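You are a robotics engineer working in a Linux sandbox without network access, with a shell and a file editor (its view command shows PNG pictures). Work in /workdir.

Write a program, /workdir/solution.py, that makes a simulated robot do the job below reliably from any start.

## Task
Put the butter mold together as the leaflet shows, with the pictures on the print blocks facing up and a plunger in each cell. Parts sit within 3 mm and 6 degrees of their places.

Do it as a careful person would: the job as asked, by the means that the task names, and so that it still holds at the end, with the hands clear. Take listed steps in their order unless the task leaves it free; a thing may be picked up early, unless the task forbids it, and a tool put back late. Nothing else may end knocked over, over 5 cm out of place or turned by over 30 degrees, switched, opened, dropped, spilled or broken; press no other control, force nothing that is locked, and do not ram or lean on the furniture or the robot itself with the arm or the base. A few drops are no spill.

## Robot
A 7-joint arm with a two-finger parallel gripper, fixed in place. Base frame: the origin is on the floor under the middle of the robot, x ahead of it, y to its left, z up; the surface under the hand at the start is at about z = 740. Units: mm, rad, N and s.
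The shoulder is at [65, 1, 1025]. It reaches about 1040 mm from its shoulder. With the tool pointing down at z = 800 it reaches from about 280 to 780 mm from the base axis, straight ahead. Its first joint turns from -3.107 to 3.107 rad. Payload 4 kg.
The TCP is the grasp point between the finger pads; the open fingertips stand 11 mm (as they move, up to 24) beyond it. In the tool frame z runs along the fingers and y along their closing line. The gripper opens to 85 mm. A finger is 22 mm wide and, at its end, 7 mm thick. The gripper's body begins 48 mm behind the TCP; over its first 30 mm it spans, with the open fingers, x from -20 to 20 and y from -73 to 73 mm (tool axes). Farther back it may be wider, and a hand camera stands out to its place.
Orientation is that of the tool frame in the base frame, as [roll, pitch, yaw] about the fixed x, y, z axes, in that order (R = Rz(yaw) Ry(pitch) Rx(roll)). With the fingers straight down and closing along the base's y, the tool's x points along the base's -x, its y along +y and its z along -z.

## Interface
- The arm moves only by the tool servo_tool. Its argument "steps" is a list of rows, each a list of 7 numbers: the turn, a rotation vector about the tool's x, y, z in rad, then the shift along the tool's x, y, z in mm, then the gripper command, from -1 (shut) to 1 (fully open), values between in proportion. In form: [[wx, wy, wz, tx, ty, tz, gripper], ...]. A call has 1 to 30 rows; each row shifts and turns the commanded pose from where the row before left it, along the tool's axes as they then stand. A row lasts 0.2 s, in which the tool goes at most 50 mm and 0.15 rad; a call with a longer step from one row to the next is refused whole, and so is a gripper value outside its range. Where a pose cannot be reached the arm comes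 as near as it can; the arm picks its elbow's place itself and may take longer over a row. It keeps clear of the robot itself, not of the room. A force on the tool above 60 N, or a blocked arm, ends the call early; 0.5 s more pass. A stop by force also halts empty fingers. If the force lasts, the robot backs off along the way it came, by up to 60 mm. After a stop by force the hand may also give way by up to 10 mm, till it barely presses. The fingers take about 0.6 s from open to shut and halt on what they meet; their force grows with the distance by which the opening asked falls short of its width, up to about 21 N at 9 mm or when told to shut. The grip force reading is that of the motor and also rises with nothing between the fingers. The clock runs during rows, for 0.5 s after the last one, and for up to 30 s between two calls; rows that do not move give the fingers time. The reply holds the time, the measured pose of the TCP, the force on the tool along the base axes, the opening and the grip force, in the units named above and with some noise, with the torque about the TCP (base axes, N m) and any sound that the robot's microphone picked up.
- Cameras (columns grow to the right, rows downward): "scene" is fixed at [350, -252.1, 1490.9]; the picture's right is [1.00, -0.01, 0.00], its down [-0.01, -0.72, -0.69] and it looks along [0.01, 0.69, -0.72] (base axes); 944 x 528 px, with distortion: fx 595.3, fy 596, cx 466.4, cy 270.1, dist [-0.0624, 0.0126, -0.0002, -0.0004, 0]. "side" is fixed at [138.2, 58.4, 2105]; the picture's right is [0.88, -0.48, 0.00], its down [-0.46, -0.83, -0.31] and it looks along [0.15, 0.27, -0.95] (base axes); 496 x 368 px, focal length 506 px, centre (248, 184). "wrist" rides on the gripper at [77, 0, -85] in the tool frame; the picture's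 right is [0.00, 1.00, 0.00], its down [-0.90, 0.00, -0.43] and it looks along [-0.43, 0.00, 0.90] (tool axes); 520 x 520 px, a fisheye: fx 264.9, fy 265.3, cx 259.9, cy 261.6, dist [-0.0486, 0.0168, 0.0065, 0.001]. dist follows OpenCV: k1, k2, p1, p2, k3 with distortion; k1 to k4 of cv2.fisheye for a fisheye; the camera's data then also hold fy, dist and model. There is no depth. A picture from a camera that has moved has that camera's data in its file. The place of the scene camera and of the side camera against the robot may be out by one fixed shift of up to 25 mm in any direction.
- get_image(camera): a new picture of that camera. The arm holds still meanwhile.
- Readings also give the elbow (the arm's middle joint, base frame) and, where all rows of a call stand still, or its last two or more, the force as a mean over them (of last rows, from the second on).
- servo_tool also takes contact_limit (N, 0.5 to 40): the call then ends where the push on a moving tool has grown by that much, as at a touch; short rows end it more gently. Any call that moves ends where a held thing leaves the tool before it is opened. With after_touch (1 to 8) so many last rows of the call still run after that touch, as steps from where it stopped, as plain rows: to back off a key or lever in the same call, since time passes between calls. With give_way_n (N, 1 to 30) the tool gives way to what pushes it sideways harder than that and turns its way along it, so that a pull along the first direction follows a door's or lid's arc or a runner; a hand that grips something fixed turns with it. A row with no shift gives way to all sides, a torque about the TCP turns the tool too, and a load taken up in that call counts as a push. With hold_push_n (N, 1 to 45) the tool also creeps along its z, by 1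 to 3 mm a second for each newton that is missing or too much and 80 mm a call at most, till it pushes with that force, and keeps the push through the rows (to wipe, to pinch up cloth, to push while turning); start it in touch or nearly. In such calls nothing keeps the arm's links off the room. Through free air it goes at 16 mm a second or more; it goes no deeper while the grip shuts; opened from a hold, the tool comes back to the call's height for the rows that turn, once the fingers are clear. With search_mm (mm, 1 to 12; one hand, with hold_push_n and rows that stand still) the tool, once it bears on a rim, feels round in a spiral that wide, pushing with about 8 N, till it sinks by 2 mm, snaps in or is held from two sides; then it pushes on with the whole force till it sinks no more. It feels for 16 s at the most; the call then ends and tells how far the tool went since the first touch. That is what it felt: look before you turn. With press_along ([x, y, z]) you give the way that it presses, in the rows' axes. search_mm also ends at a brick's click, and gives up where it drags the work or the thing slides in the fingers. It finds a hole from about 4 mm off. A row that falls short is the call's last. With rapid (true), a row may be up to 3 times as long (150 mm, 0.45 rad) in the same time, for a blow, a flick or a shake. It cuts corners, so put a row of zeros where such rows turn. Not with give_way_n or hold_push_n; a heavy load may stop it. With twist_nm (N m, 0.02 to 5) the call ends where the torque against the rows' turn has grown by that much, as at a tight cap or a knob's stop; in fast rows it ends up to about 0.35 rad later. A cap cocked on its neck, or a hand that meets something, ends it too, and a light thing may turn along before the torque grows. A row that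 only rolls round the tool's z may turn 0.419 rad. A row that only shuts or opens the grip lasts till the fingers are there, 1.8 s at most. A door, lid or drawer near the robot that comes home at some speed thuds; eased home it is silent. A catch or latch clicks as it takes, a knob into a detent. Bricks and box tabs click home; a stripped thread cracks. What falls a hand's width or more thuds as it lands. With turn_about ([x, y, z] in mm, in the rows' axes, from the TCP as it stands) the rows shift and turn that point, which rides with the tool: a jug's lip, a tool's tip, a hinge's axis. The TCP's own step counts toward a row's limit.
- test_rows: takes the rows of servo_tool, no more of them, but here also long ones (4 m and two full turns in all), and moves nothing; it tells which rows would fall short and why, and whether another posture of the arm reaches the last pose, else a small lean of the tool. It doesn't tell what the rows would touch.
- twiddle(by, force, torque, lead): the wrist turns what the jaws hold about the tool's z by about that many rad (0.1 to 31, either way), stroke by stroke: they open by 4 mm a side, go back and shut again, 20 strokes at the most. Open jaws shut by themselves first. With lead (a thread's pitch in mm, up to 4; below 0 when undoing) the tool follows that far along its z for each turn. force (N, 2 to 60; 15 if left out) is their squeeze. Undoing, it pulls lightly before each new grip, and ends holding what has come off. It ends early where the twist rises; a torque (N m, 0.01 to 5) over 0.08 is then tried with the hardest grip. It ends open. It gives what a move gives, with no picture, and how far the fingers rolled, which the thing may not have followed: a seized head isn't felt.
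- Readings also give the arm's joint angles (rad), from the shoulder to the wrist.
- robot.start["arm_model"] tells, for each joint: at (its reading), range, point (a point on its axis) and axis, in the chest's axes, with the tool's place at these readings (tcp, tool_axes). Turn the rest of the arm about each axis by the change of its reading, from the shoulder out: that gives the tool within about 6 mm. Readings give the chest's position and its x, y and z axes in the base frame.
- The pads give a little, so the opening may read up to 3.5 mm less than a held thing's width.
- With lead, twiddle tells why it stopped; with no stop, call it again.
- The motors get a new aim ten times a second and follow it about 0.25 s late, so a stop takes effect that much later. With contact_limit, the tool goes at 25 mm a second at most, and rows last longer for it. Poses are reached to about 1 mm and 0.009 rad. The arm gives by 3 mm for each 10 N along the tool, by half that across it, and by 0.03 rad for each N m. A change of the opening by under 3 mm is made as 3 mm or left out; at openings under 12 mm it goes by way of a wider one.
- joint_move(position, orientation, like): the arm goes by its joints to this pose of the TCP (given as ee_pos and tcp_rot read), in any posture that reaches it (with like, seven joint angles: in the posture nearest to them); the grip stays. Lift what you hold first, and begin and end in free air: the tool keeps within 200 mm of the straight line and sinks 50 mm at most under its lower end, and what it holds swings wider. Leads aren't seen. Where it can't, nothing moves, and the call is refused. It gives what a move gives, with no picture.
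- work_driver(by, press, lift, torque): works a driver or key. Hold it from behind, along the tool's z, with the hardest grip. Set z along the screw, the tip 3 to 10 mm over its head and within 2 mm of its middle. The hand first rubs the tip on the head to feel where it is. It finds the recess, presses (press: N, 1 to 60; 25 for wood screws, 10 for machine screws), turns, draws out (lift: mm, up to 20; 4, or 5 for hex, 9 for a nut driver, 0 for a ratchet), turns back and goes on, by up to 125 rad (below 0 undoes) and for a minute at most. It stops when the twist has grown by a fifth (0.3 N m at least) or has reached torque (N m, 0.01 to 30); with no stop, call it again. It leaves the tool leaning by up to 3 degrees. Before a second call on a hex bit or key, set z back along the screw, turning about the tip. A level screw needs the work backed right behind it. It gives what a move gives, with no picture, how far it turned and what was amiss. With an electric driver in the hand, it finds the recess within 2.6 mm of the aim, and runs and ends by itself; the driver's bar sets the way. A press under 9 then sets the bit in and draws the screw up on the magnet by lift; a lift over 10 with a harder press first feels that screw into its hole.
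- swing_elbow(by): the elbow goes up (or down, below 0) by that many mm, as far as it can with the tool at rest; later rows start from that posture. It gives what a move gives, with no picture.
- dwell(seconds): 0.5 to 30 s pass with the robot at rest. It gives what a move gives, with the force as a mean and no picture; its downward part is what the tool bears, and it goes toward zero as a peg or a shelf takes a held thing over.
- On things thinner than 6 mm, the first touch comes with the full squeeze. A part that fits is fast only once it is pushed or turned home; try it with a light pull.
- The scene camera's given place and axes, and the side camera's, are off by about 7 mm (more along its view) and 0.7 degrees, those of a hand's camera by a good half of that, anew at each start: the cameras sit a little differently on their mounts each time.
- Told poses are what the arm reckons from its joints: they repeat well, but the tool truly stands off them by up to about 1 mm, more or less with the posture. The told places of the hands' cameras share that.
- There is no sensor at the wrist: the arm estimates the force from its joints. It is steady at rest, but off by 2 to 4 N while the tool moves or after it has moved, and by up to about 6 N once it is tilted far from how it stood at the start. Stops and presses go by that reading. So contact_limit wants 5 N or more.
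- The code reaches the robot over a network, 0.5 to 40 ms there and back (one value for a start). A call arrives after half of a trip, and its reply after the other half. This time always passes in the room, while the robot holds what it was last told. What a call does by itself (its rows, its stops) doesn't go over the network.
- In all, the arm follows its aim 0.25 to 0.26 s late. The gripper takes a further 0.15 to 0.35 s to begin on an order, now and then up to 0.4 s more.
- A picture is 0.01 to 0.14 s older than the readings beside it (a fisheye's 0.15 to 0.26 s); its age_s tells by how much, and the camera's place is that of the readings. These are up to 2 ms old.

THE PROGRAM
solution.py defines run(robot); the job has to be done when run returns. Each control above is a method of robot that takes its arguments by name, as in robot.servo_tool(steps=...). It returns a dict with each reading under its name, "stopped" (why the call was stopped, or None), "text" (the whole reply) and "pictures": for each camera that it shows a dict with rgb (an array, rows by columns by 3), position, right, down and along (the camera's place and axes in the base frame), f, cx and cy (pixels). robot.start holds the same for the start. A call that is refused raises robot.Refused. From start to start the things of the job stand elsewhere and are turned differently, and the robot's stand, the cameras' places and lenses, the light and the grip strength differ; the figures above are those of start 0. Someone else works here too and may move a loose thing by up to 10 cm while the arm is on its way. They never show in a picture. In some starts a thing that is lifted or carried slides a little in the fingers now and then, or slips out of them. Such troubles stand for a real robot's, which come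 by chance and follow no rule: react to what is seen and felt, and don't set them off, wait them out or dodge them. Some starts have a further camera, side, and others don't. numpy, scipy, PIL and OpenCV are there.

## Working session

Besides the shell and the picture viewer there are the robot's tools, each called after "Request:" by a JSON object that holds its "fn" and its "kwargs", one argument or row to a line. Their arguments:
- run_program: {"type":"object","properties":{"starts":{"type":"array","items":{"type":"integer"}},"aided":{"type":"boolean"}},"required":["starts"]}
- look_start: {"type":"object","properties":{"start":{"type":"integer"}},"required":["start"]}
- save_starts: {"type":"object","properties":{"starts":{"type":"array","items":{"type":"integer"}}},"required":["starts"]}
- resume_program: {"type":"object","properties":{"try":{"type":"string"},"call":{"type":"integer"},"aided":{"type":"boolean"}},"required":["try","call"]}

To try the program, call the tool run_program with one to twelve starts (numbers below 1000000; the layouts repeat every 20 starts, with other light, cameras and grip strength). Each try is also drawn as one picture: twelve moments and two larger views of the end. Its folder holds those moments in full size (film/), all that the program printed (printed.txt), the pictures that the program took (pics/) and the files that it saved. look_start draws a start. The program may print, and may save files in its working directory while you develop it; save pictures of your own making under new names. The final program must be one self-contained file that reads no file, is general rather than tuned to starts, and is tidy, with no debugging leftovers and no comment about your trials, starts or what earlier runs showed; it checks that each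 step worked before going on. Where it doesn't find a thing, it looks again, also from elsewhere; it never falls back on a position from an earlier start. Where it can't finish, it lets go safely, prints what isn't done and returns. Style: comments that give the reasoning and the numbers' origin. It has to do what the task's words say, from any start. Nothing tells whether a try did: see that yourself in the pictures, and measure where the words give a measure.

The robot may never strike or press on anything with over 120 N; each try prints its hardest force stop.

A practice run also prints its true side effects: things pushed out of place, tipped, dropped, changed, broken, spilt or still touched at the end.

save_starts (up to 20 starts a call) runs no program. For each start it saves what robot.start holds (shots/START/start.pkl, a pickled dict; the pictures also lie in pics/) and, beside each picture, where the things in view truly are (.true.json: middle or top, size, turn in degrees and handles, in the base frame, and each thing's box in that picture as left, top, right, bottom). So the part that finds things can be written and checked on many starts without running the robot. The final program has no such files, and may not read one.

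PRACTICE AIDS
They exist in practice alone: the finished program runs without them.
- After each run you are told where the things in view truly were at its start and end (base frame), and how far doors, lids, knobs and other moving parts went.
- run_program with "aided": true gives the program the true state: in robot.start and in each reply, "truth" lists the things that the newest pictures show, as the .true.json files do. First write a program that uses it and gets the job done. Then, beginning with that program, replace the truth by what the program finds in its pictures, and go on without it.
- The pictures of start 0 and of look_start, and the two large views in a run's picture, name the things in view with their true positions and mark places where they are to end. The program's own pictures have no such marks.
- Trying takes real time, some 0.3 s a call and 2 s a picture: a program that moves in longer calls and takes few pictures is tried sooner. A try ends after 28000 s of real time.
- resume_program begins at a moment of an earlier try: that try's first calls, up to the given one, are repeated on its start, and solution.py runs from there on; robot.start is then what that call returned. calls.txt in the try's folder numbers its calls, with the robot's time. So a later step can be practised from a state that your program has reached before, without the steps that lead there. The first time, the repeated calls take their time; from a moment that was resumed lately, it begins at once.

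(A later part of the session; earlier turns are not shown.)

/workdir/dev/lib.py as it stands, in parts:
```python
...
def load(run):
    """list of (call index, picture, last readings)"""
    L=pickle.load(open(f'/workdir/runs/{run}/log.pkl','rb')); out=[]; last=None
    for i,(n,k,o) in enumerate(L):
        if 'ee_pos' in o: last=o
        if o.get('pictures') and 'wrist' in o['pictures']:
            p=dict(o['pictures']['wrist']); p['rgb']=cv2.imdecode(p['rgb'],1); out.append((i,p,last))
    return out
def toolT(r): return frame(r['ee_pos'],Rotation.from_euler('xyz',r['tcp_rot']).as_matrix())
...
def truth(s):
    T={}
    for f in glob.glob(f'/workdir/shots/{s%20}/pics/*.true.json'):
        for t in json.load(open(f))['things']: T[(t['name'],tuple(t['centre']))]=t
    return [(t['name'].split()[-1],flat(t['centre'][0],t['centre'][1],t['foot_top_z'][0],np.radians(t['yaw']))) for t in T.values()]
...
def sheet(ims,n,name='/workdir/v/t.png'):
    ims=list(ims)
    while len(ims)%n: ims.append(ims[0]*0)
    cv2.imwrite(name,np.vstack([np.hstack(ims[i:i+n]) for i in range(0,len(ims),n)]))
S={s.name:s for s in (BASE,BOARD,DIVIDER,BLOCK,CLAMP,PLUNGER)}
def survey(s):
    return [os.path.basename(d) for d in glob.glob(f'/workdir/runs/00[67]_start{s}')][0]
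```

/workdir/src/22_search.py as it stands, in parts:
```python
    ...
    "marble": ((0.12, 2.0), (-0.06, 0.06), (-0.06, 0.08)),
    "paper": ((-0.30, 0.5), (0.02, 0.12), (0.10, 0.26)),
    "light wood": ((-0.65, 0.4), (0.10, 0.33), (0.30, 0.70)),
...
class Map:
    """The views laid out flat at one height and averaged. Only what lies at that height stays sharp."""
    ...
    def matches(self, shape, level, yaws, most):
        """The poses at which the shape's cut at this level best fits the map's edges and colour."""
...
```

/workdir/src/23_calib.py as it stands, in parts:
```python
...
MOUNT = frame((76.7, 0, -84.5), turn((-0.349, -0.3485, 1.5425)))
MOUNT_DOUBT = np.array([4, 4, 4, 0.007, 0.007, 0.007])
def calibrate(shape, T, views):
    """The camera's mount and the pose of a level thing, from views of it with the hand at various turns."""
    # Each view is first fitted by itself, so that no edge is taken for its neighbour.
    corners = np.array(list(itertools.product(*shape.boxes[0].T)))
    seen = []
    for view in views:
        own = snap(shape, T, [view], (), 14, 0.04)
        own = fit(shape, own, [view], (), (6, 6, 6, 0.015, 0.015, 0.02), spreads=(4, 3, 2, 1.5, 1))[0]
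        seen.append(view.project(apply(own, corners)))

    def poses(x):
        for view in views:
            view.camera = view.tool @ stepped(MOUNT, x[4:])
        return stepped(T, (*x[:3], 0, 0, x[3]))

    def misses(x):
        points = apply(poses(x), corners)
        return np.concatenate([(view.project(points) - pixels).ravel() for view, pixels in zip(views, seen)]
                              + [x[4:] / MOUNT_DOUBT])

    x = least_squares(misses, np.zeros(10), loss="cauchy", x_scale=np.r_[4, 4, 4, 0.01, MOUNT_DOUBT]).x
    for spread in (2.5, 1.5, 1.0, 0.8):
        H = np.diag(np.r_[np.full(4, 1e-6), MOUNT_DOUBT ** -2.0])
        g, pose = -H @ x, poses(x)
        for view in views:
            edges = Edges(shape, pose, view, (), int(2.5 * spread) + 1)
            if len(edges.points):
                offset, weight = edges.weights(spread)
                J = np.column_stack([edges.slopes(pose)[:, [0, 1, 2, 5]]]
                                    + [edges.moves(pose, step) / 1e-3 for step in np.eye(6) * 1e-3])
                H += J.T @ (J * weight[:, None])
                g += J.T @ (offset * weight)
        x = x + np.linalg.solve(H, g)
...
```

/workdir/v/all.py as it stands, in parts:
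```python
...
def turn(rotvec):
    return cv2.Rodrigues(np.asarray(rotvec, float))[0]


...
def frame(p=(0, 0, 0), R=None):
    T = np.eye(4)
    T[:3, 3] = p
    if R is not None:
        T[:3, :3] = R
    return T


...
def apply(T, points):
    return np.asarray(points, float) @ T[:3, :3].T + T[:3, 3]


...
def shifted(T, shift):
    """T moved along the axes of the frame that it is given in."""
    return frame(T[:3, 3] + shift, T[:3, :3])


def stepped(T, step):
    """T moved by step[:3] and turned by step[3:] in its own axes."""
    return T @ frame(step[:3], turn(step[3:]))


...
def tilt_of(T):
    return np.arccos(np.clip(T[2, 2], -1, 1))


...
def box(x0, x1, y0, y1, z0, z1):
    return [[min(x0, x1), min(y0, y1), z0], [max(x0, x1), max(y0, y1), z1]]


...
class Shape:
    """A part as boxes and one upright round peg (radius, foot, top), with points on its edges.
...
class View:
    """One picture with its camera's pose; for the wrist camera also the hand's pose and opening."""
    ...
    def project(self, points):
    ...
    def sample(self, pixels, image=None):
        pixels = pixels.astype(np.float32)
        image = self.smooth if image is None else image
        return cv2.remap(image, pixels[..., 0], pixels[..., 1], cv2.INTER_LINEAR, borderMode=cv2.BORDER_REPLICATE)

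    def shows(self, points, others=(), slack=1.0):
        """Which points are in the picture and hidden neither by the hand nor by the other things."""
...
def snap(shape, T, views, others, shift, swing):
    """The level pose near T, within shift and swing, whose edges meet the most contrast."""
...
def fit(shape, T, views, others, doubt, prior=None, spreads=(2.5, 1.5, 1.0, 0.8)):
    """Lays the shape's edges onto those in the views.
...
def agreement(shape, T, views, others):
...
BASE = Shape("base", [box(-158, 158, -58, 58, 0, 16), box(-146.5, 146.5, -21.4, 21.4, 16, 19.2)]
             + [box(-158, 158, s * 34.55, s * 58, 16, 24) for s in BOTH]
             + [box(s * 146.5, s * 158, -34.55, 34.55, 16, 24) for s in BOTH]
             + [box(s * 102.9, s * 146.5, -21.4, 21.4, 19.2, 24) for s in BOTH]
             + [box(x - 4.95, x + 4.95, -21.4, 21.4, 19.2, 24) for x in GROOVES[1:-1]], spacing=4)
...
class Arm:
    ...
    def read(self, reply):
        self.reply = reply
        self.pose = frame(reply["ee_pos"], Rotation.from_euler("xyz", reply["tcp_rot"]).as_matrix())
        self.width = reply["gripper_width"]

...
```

View /workdir/v/t.png

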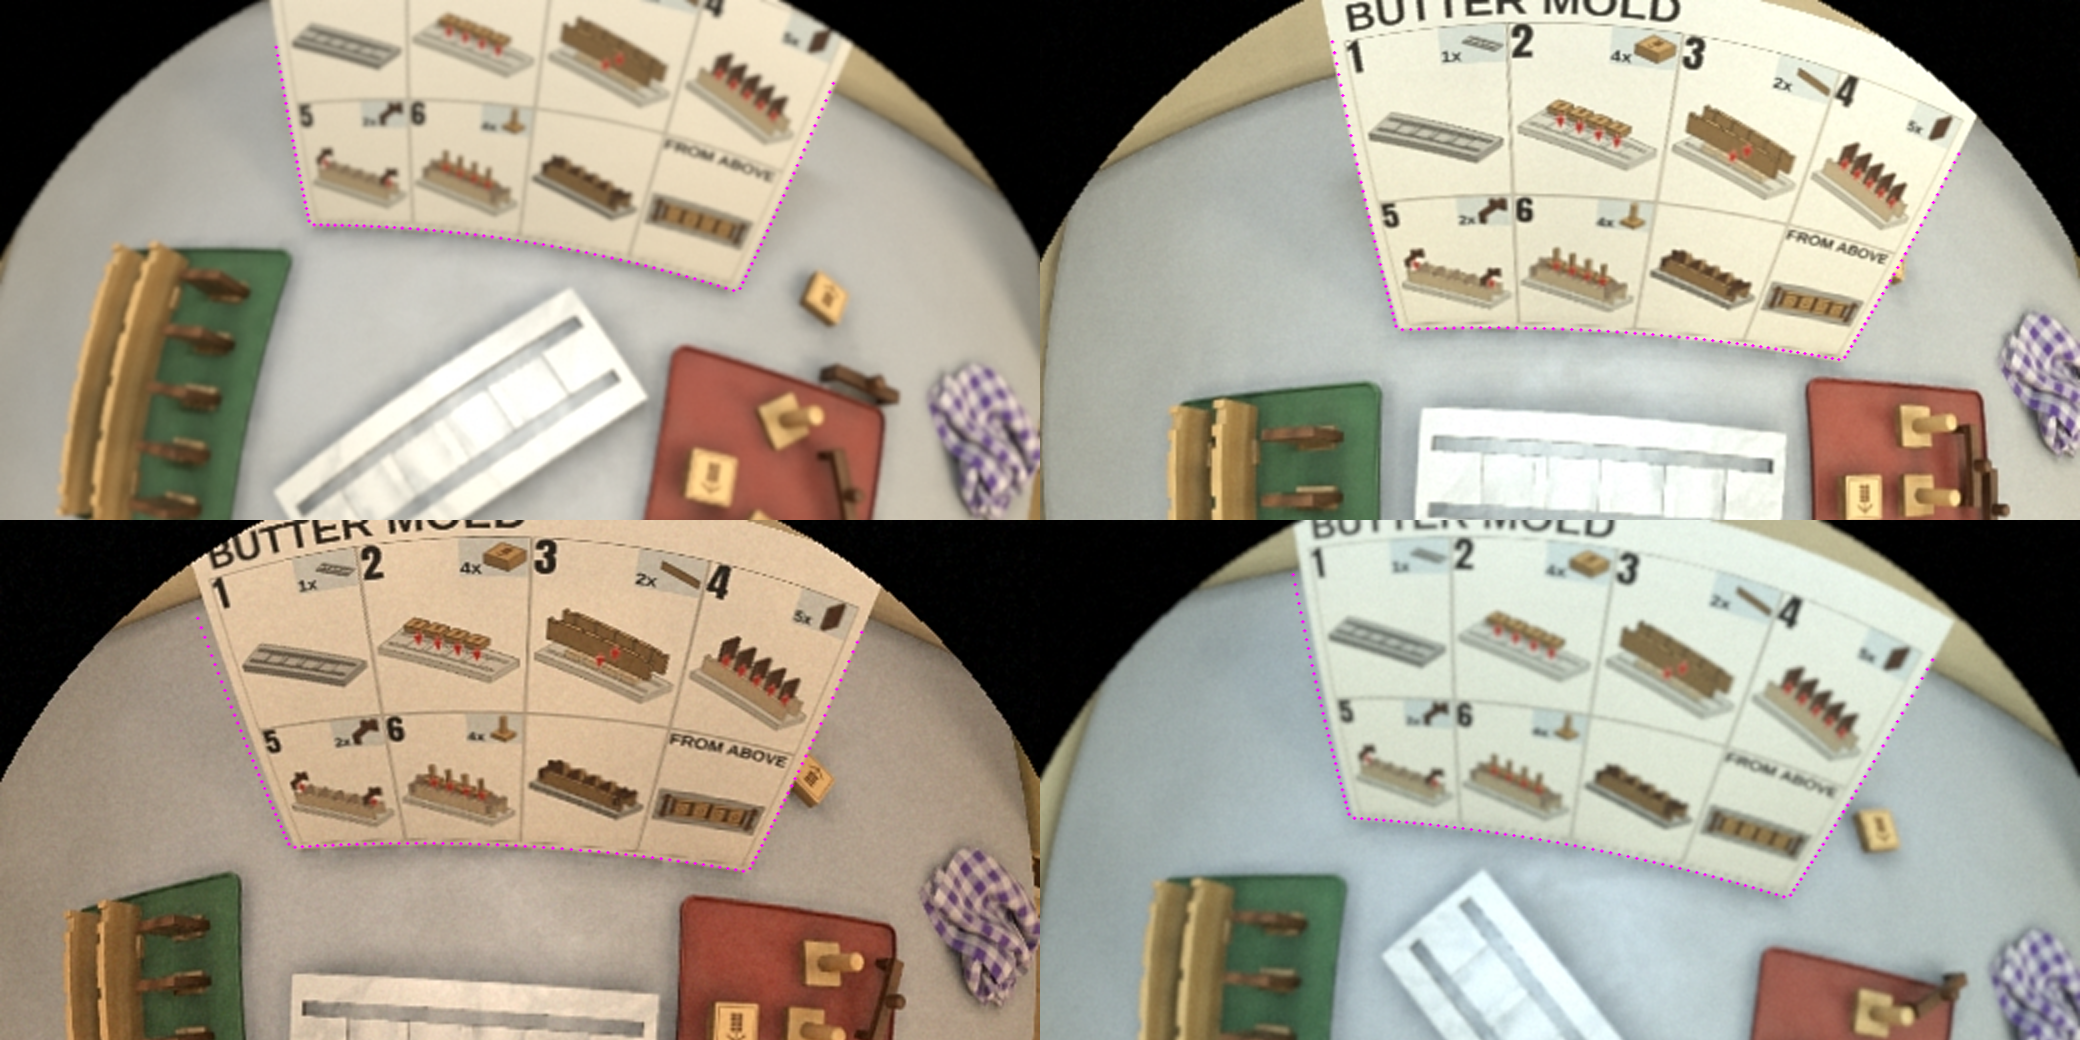

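```bash
cd /workdir && export OMP_NUM_THREADS=1 OPENBLAS_NUM_THREADS=1 && python3 - <<'E'
s=open('src/23_calib.py').read()
a=s.index("    # Each view is first"); b=s.index("    for spread in (2.5")
s=s[:a]+'''    corners = np.array(list(itertools.product(*shape.boxes[0].T)))

    def poses(x):
        for view in views:
            view.camera = view.tool @ stepped(MOUNT, x[4:])
        return stepped(T, (*x[:3], 0, 0, x[3]))

    def misses(x, seen):
        points = apply(poses(x), corners)
        return np.concatenate([trust * (view.project(points) - pixels).ravel() for view, pixels, trust in seen]
                              + [x[4:] / MOUNT_DOUBT])

    # Each view is first fitted by itself, so that no edge is taken for its neighbour.
    x = np.zeros(10)
    for shift in (14, 8, 4):
        seen = []
        for view in views:
            own = snap(shape, poses(x), [view], (), shift, shift / 350)
            own, agreed = fit(shape, own, [view], (), (6, 6, 8, 0.015, 0.015, 0.02), spreads=(4, 3, 2, 1.5, 1))
            seen.append((view, view.project(apply(own, corners)), agreed ** 6))
        x = least_squares(misses, x, loss="soft_l1", x_scale=np.r_[4, 4, 4, 0.01, MOUNT_DOUBT], args=(seen,)).x
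'''+s[b:]
open('src/23_calib.py','w').write(s)
s=open('src/22_search.py').read()
s=s.replace('"paper": ((-0.30, 0.5), (0.02, 0.12), (0.10, 0.26))','"paper": ((-0.08, 0.3), (0.035, 0.10), (0.08, 0.20))')
open('src/22_search.py','w').write(s)
E
cat > v/a.py <<'E'
exec(open('/workdir/dev/lib.py').read())
import time
out={}
FOOT=Shape('foot',[box(-212,212,0,30,0,1)],spacing=50)
SHEET=Shape('sheet',[box(-212,212,0,1,0,308)],spacing=8)
for s in range(int(sys.argv[1]),20,2):
    P=load(survey(s)); tr=truth(s); T0=[T for n,T in tr if n=='base'][0]
    views=[View(p,toolT(r)@MOUNT,toolT(r),r['gripper_width']) for i,p,r in P]
    t=time.time()
    mount,T=calibrate(BASE,stepped(T0,(4,-5,0,0,0,0.02)),views[1:11])
    t=time.time()-t
    for v in views: v.camera=v.tool@mount
    c=T[:3,3]; az=np.arctan2(c[1],c[0]-60)
    ring=c+np.array([(x,y,0) for x in np.linspace(-200,200,21) for y in np.linspace(-200,200,21)])
    col=np.concatenate([v.sample(v.project(ring[v.shows(ring)])[None])[0] for v in views[1:4]])
    grey=col[np.ptp(np.log(col+4),axis=1)<0.25]; tab=np.median(grey,0)
    m=Map(views[1:4],c,500,3,'paper',tab); l=m.matches(FOOT,0.9,az-np.pi/2+np.radians(np.arange(-50,50,2)),3)
    L=shifted(l[0][1],(0,0,0.9))@frame(R=turn((-0.51,0,0))); L1,q=fit(SHEET,L,views[1:5],(),(8,5,1,.05,.003,.03),spreads=(6,4,3,2,1.5,1))
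    print(s,round(t,1),T[:3,3]-T0[:3,3],mount[:3,3]-MOUNT[:3,3],round(min(agreement(BASE,T,[v],()) for v in views[1:11]),2),np.array([x[0] for x in l]),L1[:3,3]-L[:3,3],round(tilt_of(L1),3),round(q,2))
    out[s]=(T,mount,tab,L1)
pickle.dump(out,open(f'v/cal{sys.argv[1]}.pkl','wb'))
E
python3 v/a.py 0 > v/o0 & python3 v/a.py 1 > v/o1; wait; cat v/o0 v/o1
```

```text
0 3.3 [ 0.56 -0.34  0.55] [ 1.32  2.72 -2.71] 0.86 [0.49 0.26 0.25] [-2.62 -4.38  3.1 ] 0.518 0.93
2 3.2 [0.33 1.06 1.17] [4.13 0.26 0.41] 0.94 [0.47 0.23 0.21] [-3.86 -1.25  3.44] 0.511 0.91
4 3.1 [ 0.32  0.47 -1.06] [-2.81  0.57  7.81] 0.96 [0.53 0.41 0.3 ] [-2.92  0.24  0.26] 0.548 0.69
6 3.4 [-0.25  0.84 -0.3 ] [-0.03  2.94 -2.9 ] 0.91 [0.47 0.27 0.26] [-3.22  0.46  1.84] 0.515 0.93
8 3.7 [ 0.65 -0.36  0.64] [-3.72 -2.11  2.26] 0.91 [0.48 0.36 0.25] [-0.18 -4.67  3.8 ] 0.515 0.85
10 4.4 [ 0.32  0.13 -1.08] [-4.42 -3.56  0.51] 0.97 [0.53 0.28 0.26] [-1.95  0.16  2.04] 0.513 0.89
12 4.9 [0.4  0.21 0.02] [-1.67  2.97 -4.23] 0.98 [0.53 0.31 0.29] [-5.07  0.6   3.78] 0.532 0.91
14 4.6 [-0.61  0.1   0.6 ] [ 2.19 -3.09 -0.86] 0.74 [0.46 0.21 0.19] [-2.07 -3.51  2.75] 0.519 0.93
16 4.8 [-0.35  0.27 -0.59] [-4.07 -3.01  3.6 ] 0.84 [0.47 0.34 0.29] [-3.91 -2.02  2.09] 0.518 0.95
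18 4.6 [ 0.38 -0.17 -0.08] [ 1.44 -1.23  0.62] 0.77 [0.5  0.28 0.26] [-1.73 -2.44  1.59] 0.53 0.89
1 2.9 [ 0.32 -1.11 -0.04] [-6.17  3.99  4.63] 0.89 [0.46 0.2  0.19] [-2.82 -4.05  3.58] 0.511 0.9
3 2.7 [ 0.02  0.38 -0.13] [ 1.21 -0.28  0.95] 0.9 [0.48 0.3  0.27] [-2.38 -2.05  2.54] 0.521 0.95
5 2.8 [0.05 0.42 0.13] [-0.05  3.19 -1.52] 0.95 [0.53 0.4  0.33] [-4.02  0.19  3.32] 0.522 0.9
7 3.5 [-0.13  0.1   1.35] [-1.91  0.2  -4.08] 0.85 [0.49 0.24 0.24] [-1.97 -1.4   2.21] 0.509 0.94
9 3.3 [ 0.4  -0.47  0.14] [-6.27  3.72  9.13] 0.96 [0.47 0.39 0.3 ] [-1.92 -5.    3.41] 0.511 0.91
11 4.8 [ 0.19  0.22 -0.98] [-2.25 -2.31  2.28] 0.88 [0.49 0.27 0.24] [-2.49 -1.86  2.59] 0.517 0.93
13 4.5 [ 0.89  0.16 -1.03] [-2.02  2.47 -2.39] 0.95 [0.46 0.21 0.21] [-2.31 -3.32  2.92] 0.522 0.93
15 3.8 [ 0.03 -0.1  -0.12] [ 5.79  4.55 -8.41] 0.94 [0.55 0.3  0.27] [-4.41 -0.05  2.93] 0.519 0.92
17 4.2 [ 0.33 -0.45  0.05] [-4.74 -2.81  6.81] 0.91 [0.46 0.21 0.21] [-0.87 -4.76  4.18] 0.525 0.94
19 4.6 [-0.74 -0.07 -0.25] [ 3.04 -5.32 -8.64] 0.91 [0.48 0.36 0.32] [-0.65 -3.75  1.81] 0.518 0.89
```

```bash
cd /workdir && export OMP_NUM_THREADS=1 OPENBLAS_NUM_THREADS=1 && cat >> dev/lib.py <<'E'
def calibrated(s):
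    T,mount,tab,L=pickle.load(open(f'/workdir/v/cal{s%2}.pkl','rb'))[s]
    return [View(p,toolT(r)@mount,toolT(r),r['gripper_width']) for i,p,r in load(survey(s))],T,tab,L
E
cat > v/a.py <<'E'
exec(open('/workdir/dev/lib.py').read())
import time
SHEET=Shape('sheet',[box(-212,212,0,1,0,308)],spacing=8)
K=dict(block=(19.8,'light wood',90,4),plunger=(13.5,'light wood',90,4),clamp=(34,'dark wood',180,2),divider=(65.8,'dark wood',180,5),board=(62,'light wood',180,2))
for s in range(int(sys.argv[1]),20,2):
    views,B,tab,L=calibrated(s); tr=truth(s); t=time.time(); line=f'{s}:'
    for name,(level,stuff,per,n) in K.items():
        vs=views[12:16] if name in('divider','board') else views[18:22]
        c=np.mean([T[:3,3] for k,T in tr if k in (('divider','board') if name in('divider','board') else ('block','plunger','clamp'))],0); c[2]=B[2,3]+3+level
        m=Map(vs,c,320,2,stuff,tab); r=m.matches(S[name],level,np.radians(np.arange(0,per,2 if name=='board' else 6)),n+3)
        line+=f'\n   {name:8s}'
        for sc,T in r:
            T=snap(S[name],T,vs,[(SHEET,L)],3,0.02 if name=='board' else 0.08)
            T,q=fit(S[name],T,vs,[(SHEET,L)],(3,3,3,.03,.03,.05))
            d=[(np.linalg.norm(T[:2,3]-U[:2,3]),k,U) for k,U in tr]; d=min(d,key=lambda x:x[0])
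            tag=f'{d[1][0]}{d[1][1]} {d[0]:.1f} {T[2,3]-B[2,3]-d[2][2,3]+740:+.1f}' if d[0]<12 else '?'
            line+=f' [{sc:.2f} {q:.2f} {tag}]'
    print(line,round(time.time()-t,1))
    if s>=int(sys.argv[2]): break
E
python3 v/a.py 0 4 > v/o0 & python3 v/a.py 1 5 > v/o1; wait; cat v/o0 v/o1
```

```text
0:
   block    [0.95 0.86 bl 1.3 -0.2] [0.94 0.92 bl 0.1 +1.3] [0.94 0.84 bl 0.8 +1.2] [0.84 0.93 bl 0.9 +0.3] [0.82 0.80 pl 0.4 -5.6] [0.76 0.72 ?] [0.67 0.60 pl 1.2 -4.4]
   plunger  [0.93 0.47 bl 3.2 +0.8] [0.93 0.45 bl 4.0 +0.5] [0.93 0.42 bl 1.8 +1.3] [0.88 0.46 bl 1.2 +4.5] [0.85 0.86 pl 0.2 +0.1] [0.76 0.96 ?] [0.69 0.88 pl 0.1 -0.1]
   clamp    [0.66 0.85 cl 0.3 -1.0] [0.65 0.90 cl 0.3 -0.4] [0.40 0.14 ?] [0.40 0.14 ?] [0.37 0.32 ?]
   divider  [0.72 0.87 di 0.5 -0.2] [0.67 0.76 di 0.6 -0.9] [0.66 0.88 di 0.4 -0.3] [0.59 0.82 di 0.4 +0.3] [0.58 0.80 di 0.8 -0.9] [0.45 0.20 ?] [0.45 0.16 ?] [0.42 0.13 ?]
   board    [0.80 0.93 bo 0.9 +0.0] [0.77 0.91 bo 0.2 +0.3] [0.65 0.74 ?] [0.62 0.69 ?] [0.62 0.75 ?] 14.2
2:
   block    [0.94 0.77 bl 1.1 -0.8] [0.93 0.87 bl 0.6 +1.3] [0.92 0.94 bl 1.1 +0.2] [0.84 0.86 bl 0.3 +0.8] [0.80 0.88 pl 1.2 -6.6] [0.77 0.86 ?] [0.71 0.68 pl 1.7 -5.4]
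   plunger  [0.93 0.32 bl 2.3 -0.1] [0.92 0.48 bl 3.9 +0.1] [0.92 0.42 bl 3.2 -0.4] [0.86 0.45 bl 1.1 +4.9] [0.83 0.91 pl 1.3 -0.2] [0.81 0.88 ?] [0.74 0.89 pl 0.7 -0.8]
   clamp    [0.61 0.81 cl 1.0 +0.8] [0.61 0.75 cl 2.2 +2.6] [0.34 0.18 ?] [0.33 0.18 ?] [0.32 0.18 ?]
   divider  [0.69 0.80 di 1.5 -1.2] [0.69 0.82 di 1.3 -1.3] [0.59 0.82 di 0.9 -0.4] [0.58 0.75 di 1.1 -1.9] [0.50 0.22 ?] [0.47 0.79 di 0.9 -1.3] [0.43 0.26 ?] [0.41 0.28 ?]
   board    [0.80 0.90 bo 1.2 +0.7] [0.78 0.90 bo 1.2 +0.6] [0.64 0.72 ?] [0.62 0.67 ?] [0.61 0.74 ?] 14.3
4:
   block    [0.95 0.88 bl 0.8 +0.4] [0.94 0.96 bl 0.9 +0.7] [0.93 0.93 bl 0.9 +1.1] [0.85 0.93 bl 0.3 +0.3] [0.82 0.70 ?] [0.77 0.76 pl 1.0 -5.1] [0.76 0.64 ?]
   plunger  [0.93 0.44 bl 1.7 +0.5] [0.93 0.51 bl 3.6 -0.7] [0.92 0.50 bl 3.9 +0.4] [0.87 0.57 bl 0.1 +5.7] [0.83 0.90 ?] [0.79 0.90 pl 1.0 +0.1] [0.78 0.89 ?]
   clamp    [0.64 0.86 cl 0.6 +2.8] [0.61 0.82 cl 1.1 +0.5] [0.38 0.25 ?] [0.30 0.26 ?] [0.28 0.26 ?]
   divider  [0.70 0.91 di 1.6 +0.1] [0.68 0.91 di 1.1 -0.3] [0.67 0.79 di 2.1 -0.4] [0.57 0.77 di 1.2 -0.1] [0.55 0.85 di 1.4 -0.0] [0.53 0.25 ?] [0.35 0.23 ?] [0.35 0.21 ?]
   board    [0.78 0.93 bo 1.2 +0.4] [0.76 0.91 bo 1.5 +0.5] [0.65 0.66 ?] [0.64 0.64 ?] [0.63 0.64 ?] 14.3
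1:
   block    [0.92 0.86 bl 0.8 -0.5] [0.90 0.98 bl 1.0 +0.5] [0.90 0.93 bl 0.3 -0.0] [0.87 0.91 bl 0.8 -0.1] [0.79 0.91 pl 1.2 -7.4] [0.72 0.76 ?] [0.71 0.70 pl 0.7 -5.6]
   plunger  [0.92 0.54 bl 3.8 -0.9] [0.91 0.50 bl 2.6 -0.0] [0.91 0.55 bl 3.1 -0.4] [0.88 0.46 bl 1.4 +3.8] [0.81 0.92 pl 1.0 -1.3] [0.74 0.92 pl 1.7 -0.9] [0.74 0.96 ?]
   clamp    [0.61 0.80 cl 1.3 -1.9] [0.58 0.87 cl 0.6 -0.5] [0.31 0.18 ?] [0.30 0.00 ?] [0.30 0.28 ?]
   divider  [0.72 0.85 di 0.5 -0.7] [0.70 0.89 di 0.1 -0.5] [0.69 0.81 di 0.8 -1.4] [0.64 0.83 di 0.8 -0.3] [0.61 0.82 di 1.4 -0.7] [0.52 0.28 ?] [0.52 0.23 ?] [0.51 0.31 ?]
   board    [0.78 0.95 bo 1.2 +0.2] [0.78 0.92 bo 0.7 +0.2] [0.66 0.68 ?] [0.63 0.75 ?] [0.62 0.69 ?] 13.7
3:
   block    [0.92 0.97 bl 0.7 +0.4] [0.91 0.90 bl 0.2 -0.1] [0.90 0.96 bl 0.4 +0.1] [0.90 0.95 bl 0.6 -0.1] [0.78 0.88 pl 0.4 -6.4] [0.75 0.67 ?] [0.68 0.71 ?]
   plunger  [0.90 0.53 bl 3.2 -1.1] [0.90 0.55 bl 3.8 -0.2] [0.90 0.47 bl 2.3 -0.9] [0.89 0.52 bl 2.5 +0.9] [0.80 0.91 pl 0.2 -0.5] [0.77 0.94 ?] [0.72 0.92 ?]
   clamp    [0.61 0.86 cl 0.5 +0.0] [0.58 0.84 cl 0.6 +0.8] [0.37 0.38 ?] [0.36 0.38 ?] [0.32 0.41 ?]
   divider  [0.70 0.95 di 1.6 -0.8] [0.70 0.86 di 0.9 -0.6] [0.69 0.88 di 0.3 -1.3] [0.55 0.86 di 0.3 -1.1] [0.55 0.82 di 0.8 +0.8] [0.52 0.44 ?] [0.35 0.65 ?] [0.34 0.15 ?]
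   board    [0.80 0.94 bo 0.6 -0.3] [0.76 0.92 bo 1.4 -0.5] [0.65 0.66 ?] [0.64 0.76 ?] [0.62 0.68 ?] 13.9
5:
   block    [0.95 0.87 bl 1.0 -0.4] [0.93 0.95 bl 0.9 +0.0] [0.88 0.96 bl 0.7 +0.8] [0.84 0.86 pl 0.3 -6.4] [0.83 0.90 ?] [0.80 0.86 bl 1.7 +2.2] [0.78 0.78 ?]
   plunger  [0.94 0.56 bl 4.1 -0.7] [0.94 0.46 bl 2.8 -1.1] [0.88 0.49 bl 2.3 +0.2] [0.86 0.92 ?] [0.85 0.93 pl 0.3 -0.0] [0.81 0.58 bl 1.9 +3.6] [0.81 0.97 ?]
   clamp    [0.71 0.87 cl 0.2 +0.4] [0.68 0.91 cl 0.7 +1.2] [0.50 0.00 ?] [0.44 0.27 ?] [0.29 0.00 ?]
   divider  [0.69 0.91 di 1.5 +0.2] [0.67 0.90 di 0.8 -0.8] [0.65 0.79 di 0.9 -0.5] [0.58 0.09 ?] [0.58 0.13 ?] [0.57 0.06 ?] [0.53 0.89 di 0.2 +0.5] [0.52 0.88 di 0.6 -0.8]
   board    [0.70 0.70 bo 0.1 +0.9] [0.69 0.59 bo 0.7 +0.6] [0.68 0.63 ?] [0.66 0.52 ?] [0.43 0.58 ?] 14.9
```

```bash
cd /workdir && export OMP_NUM_THREADS=1 OPENBLAS_NUM_THREADS=1 && cat > v/a.py <<'E'
exec(open('/workdir/dev/lib.py').read())
for s in range(20):
    views,B,tab,L=calibrated(s); line=f'{s}'
    for stuff,vs in (('red tray',views[1:4]+views[18:22]),('green tray',views[1:4]+views[12:16])):
        m=Map(vs,B[:3,3]+(0,0,8),700,4,stuff,tab); mask=cv2.morphologyEx((m.like>0.4).astype(np.uint8),cv2.MORPH_OPEN,np.ones((2,2)))
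        n,lab,st,_=cv2.connectedComponentsWithStats(cv2.dilate(mask,np.ones((9,9)))); k=1+st[1:,4].argmax()
        r=cv2.minAreaRect(m.points[(lab==k)&(mask>0)][:,:2].astype(np.float32)); line+=f' {np.round(r[0])} {np.round(r[1])} {r[2]:.0f}'
    print(line)
P=load('005_start12')
sheet([cv2.resize(P[i][1]['rgb'][:360,:,::-1],None,fx=1.9,fy=1.9,interpolation=cv2.INTER_CUBIC) for i in (19,21,37,39)],2)
E
python3 v/a.py
```

```text
0 [492. 240.] [301. 248.] 48 [ 51. 689.] [317. 252.] 45
1 [611. 200.] [297. 246.] 45 [155. 659.] [321. 251.] 41
2 [641. 159.] [298. 248.] 43 [193. 612.] [321. 251.] 43
3 [681. 130.] [294. 246.] 45 [244. 539.] [322. 251.] 51
4 [ 473. -336.] [248. 296.] 90 [475. 303.] [322. 251.] 4
5 [ 471. -386.] [296. 244.] 0 [482. 263.] [251. 322.] 87
6 [714.  85.] [301. 249.] 43 [269. 527.] [322. 251.] 58
7 [610. 200.] [297. 246.] 45 [167. 618.] [321. 251.] 42
8 [544. 200.] [297. 249.] 45 [ 86. 660.] [322. 252.] 41
9 [540. 193.] [299. 249.] 44 [102. 646.] [322. 251.] 47
10 [ 471. -236.] [248. 296.] 90 [476. 415.] [322. 251.] 4
11 [665.  62.] [297. 246.] 45 [220. 515.] [322. 251.] 41
12 [ 464. -393.] [299. 249.] 2 [459. 241.] [322. 251.] 10
13 [576. 166.] [297. 246.] 45 [106. 622.] [322. 249.] 45
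14 [638. 170.] [299. 248.] 48 [192. 617.] [320. 249.] 45
15 [ 469. -225.] [299. 248.] 2 [450. 412.] [321. 251.] 3
16 [700. 186.] [299. 249.] 53 [256. 622.] [322. 251.] 44
17 [593. 193.] [297. 246.] 45 [148. 636.] [321. 251.] 44
18 [636.  89.] [299. 248.] 42 [180. 528.] [321. 252.] 42
19 [582. 173.] [299. 249.] 40 [123. 612.] [321. 251.] 38
```

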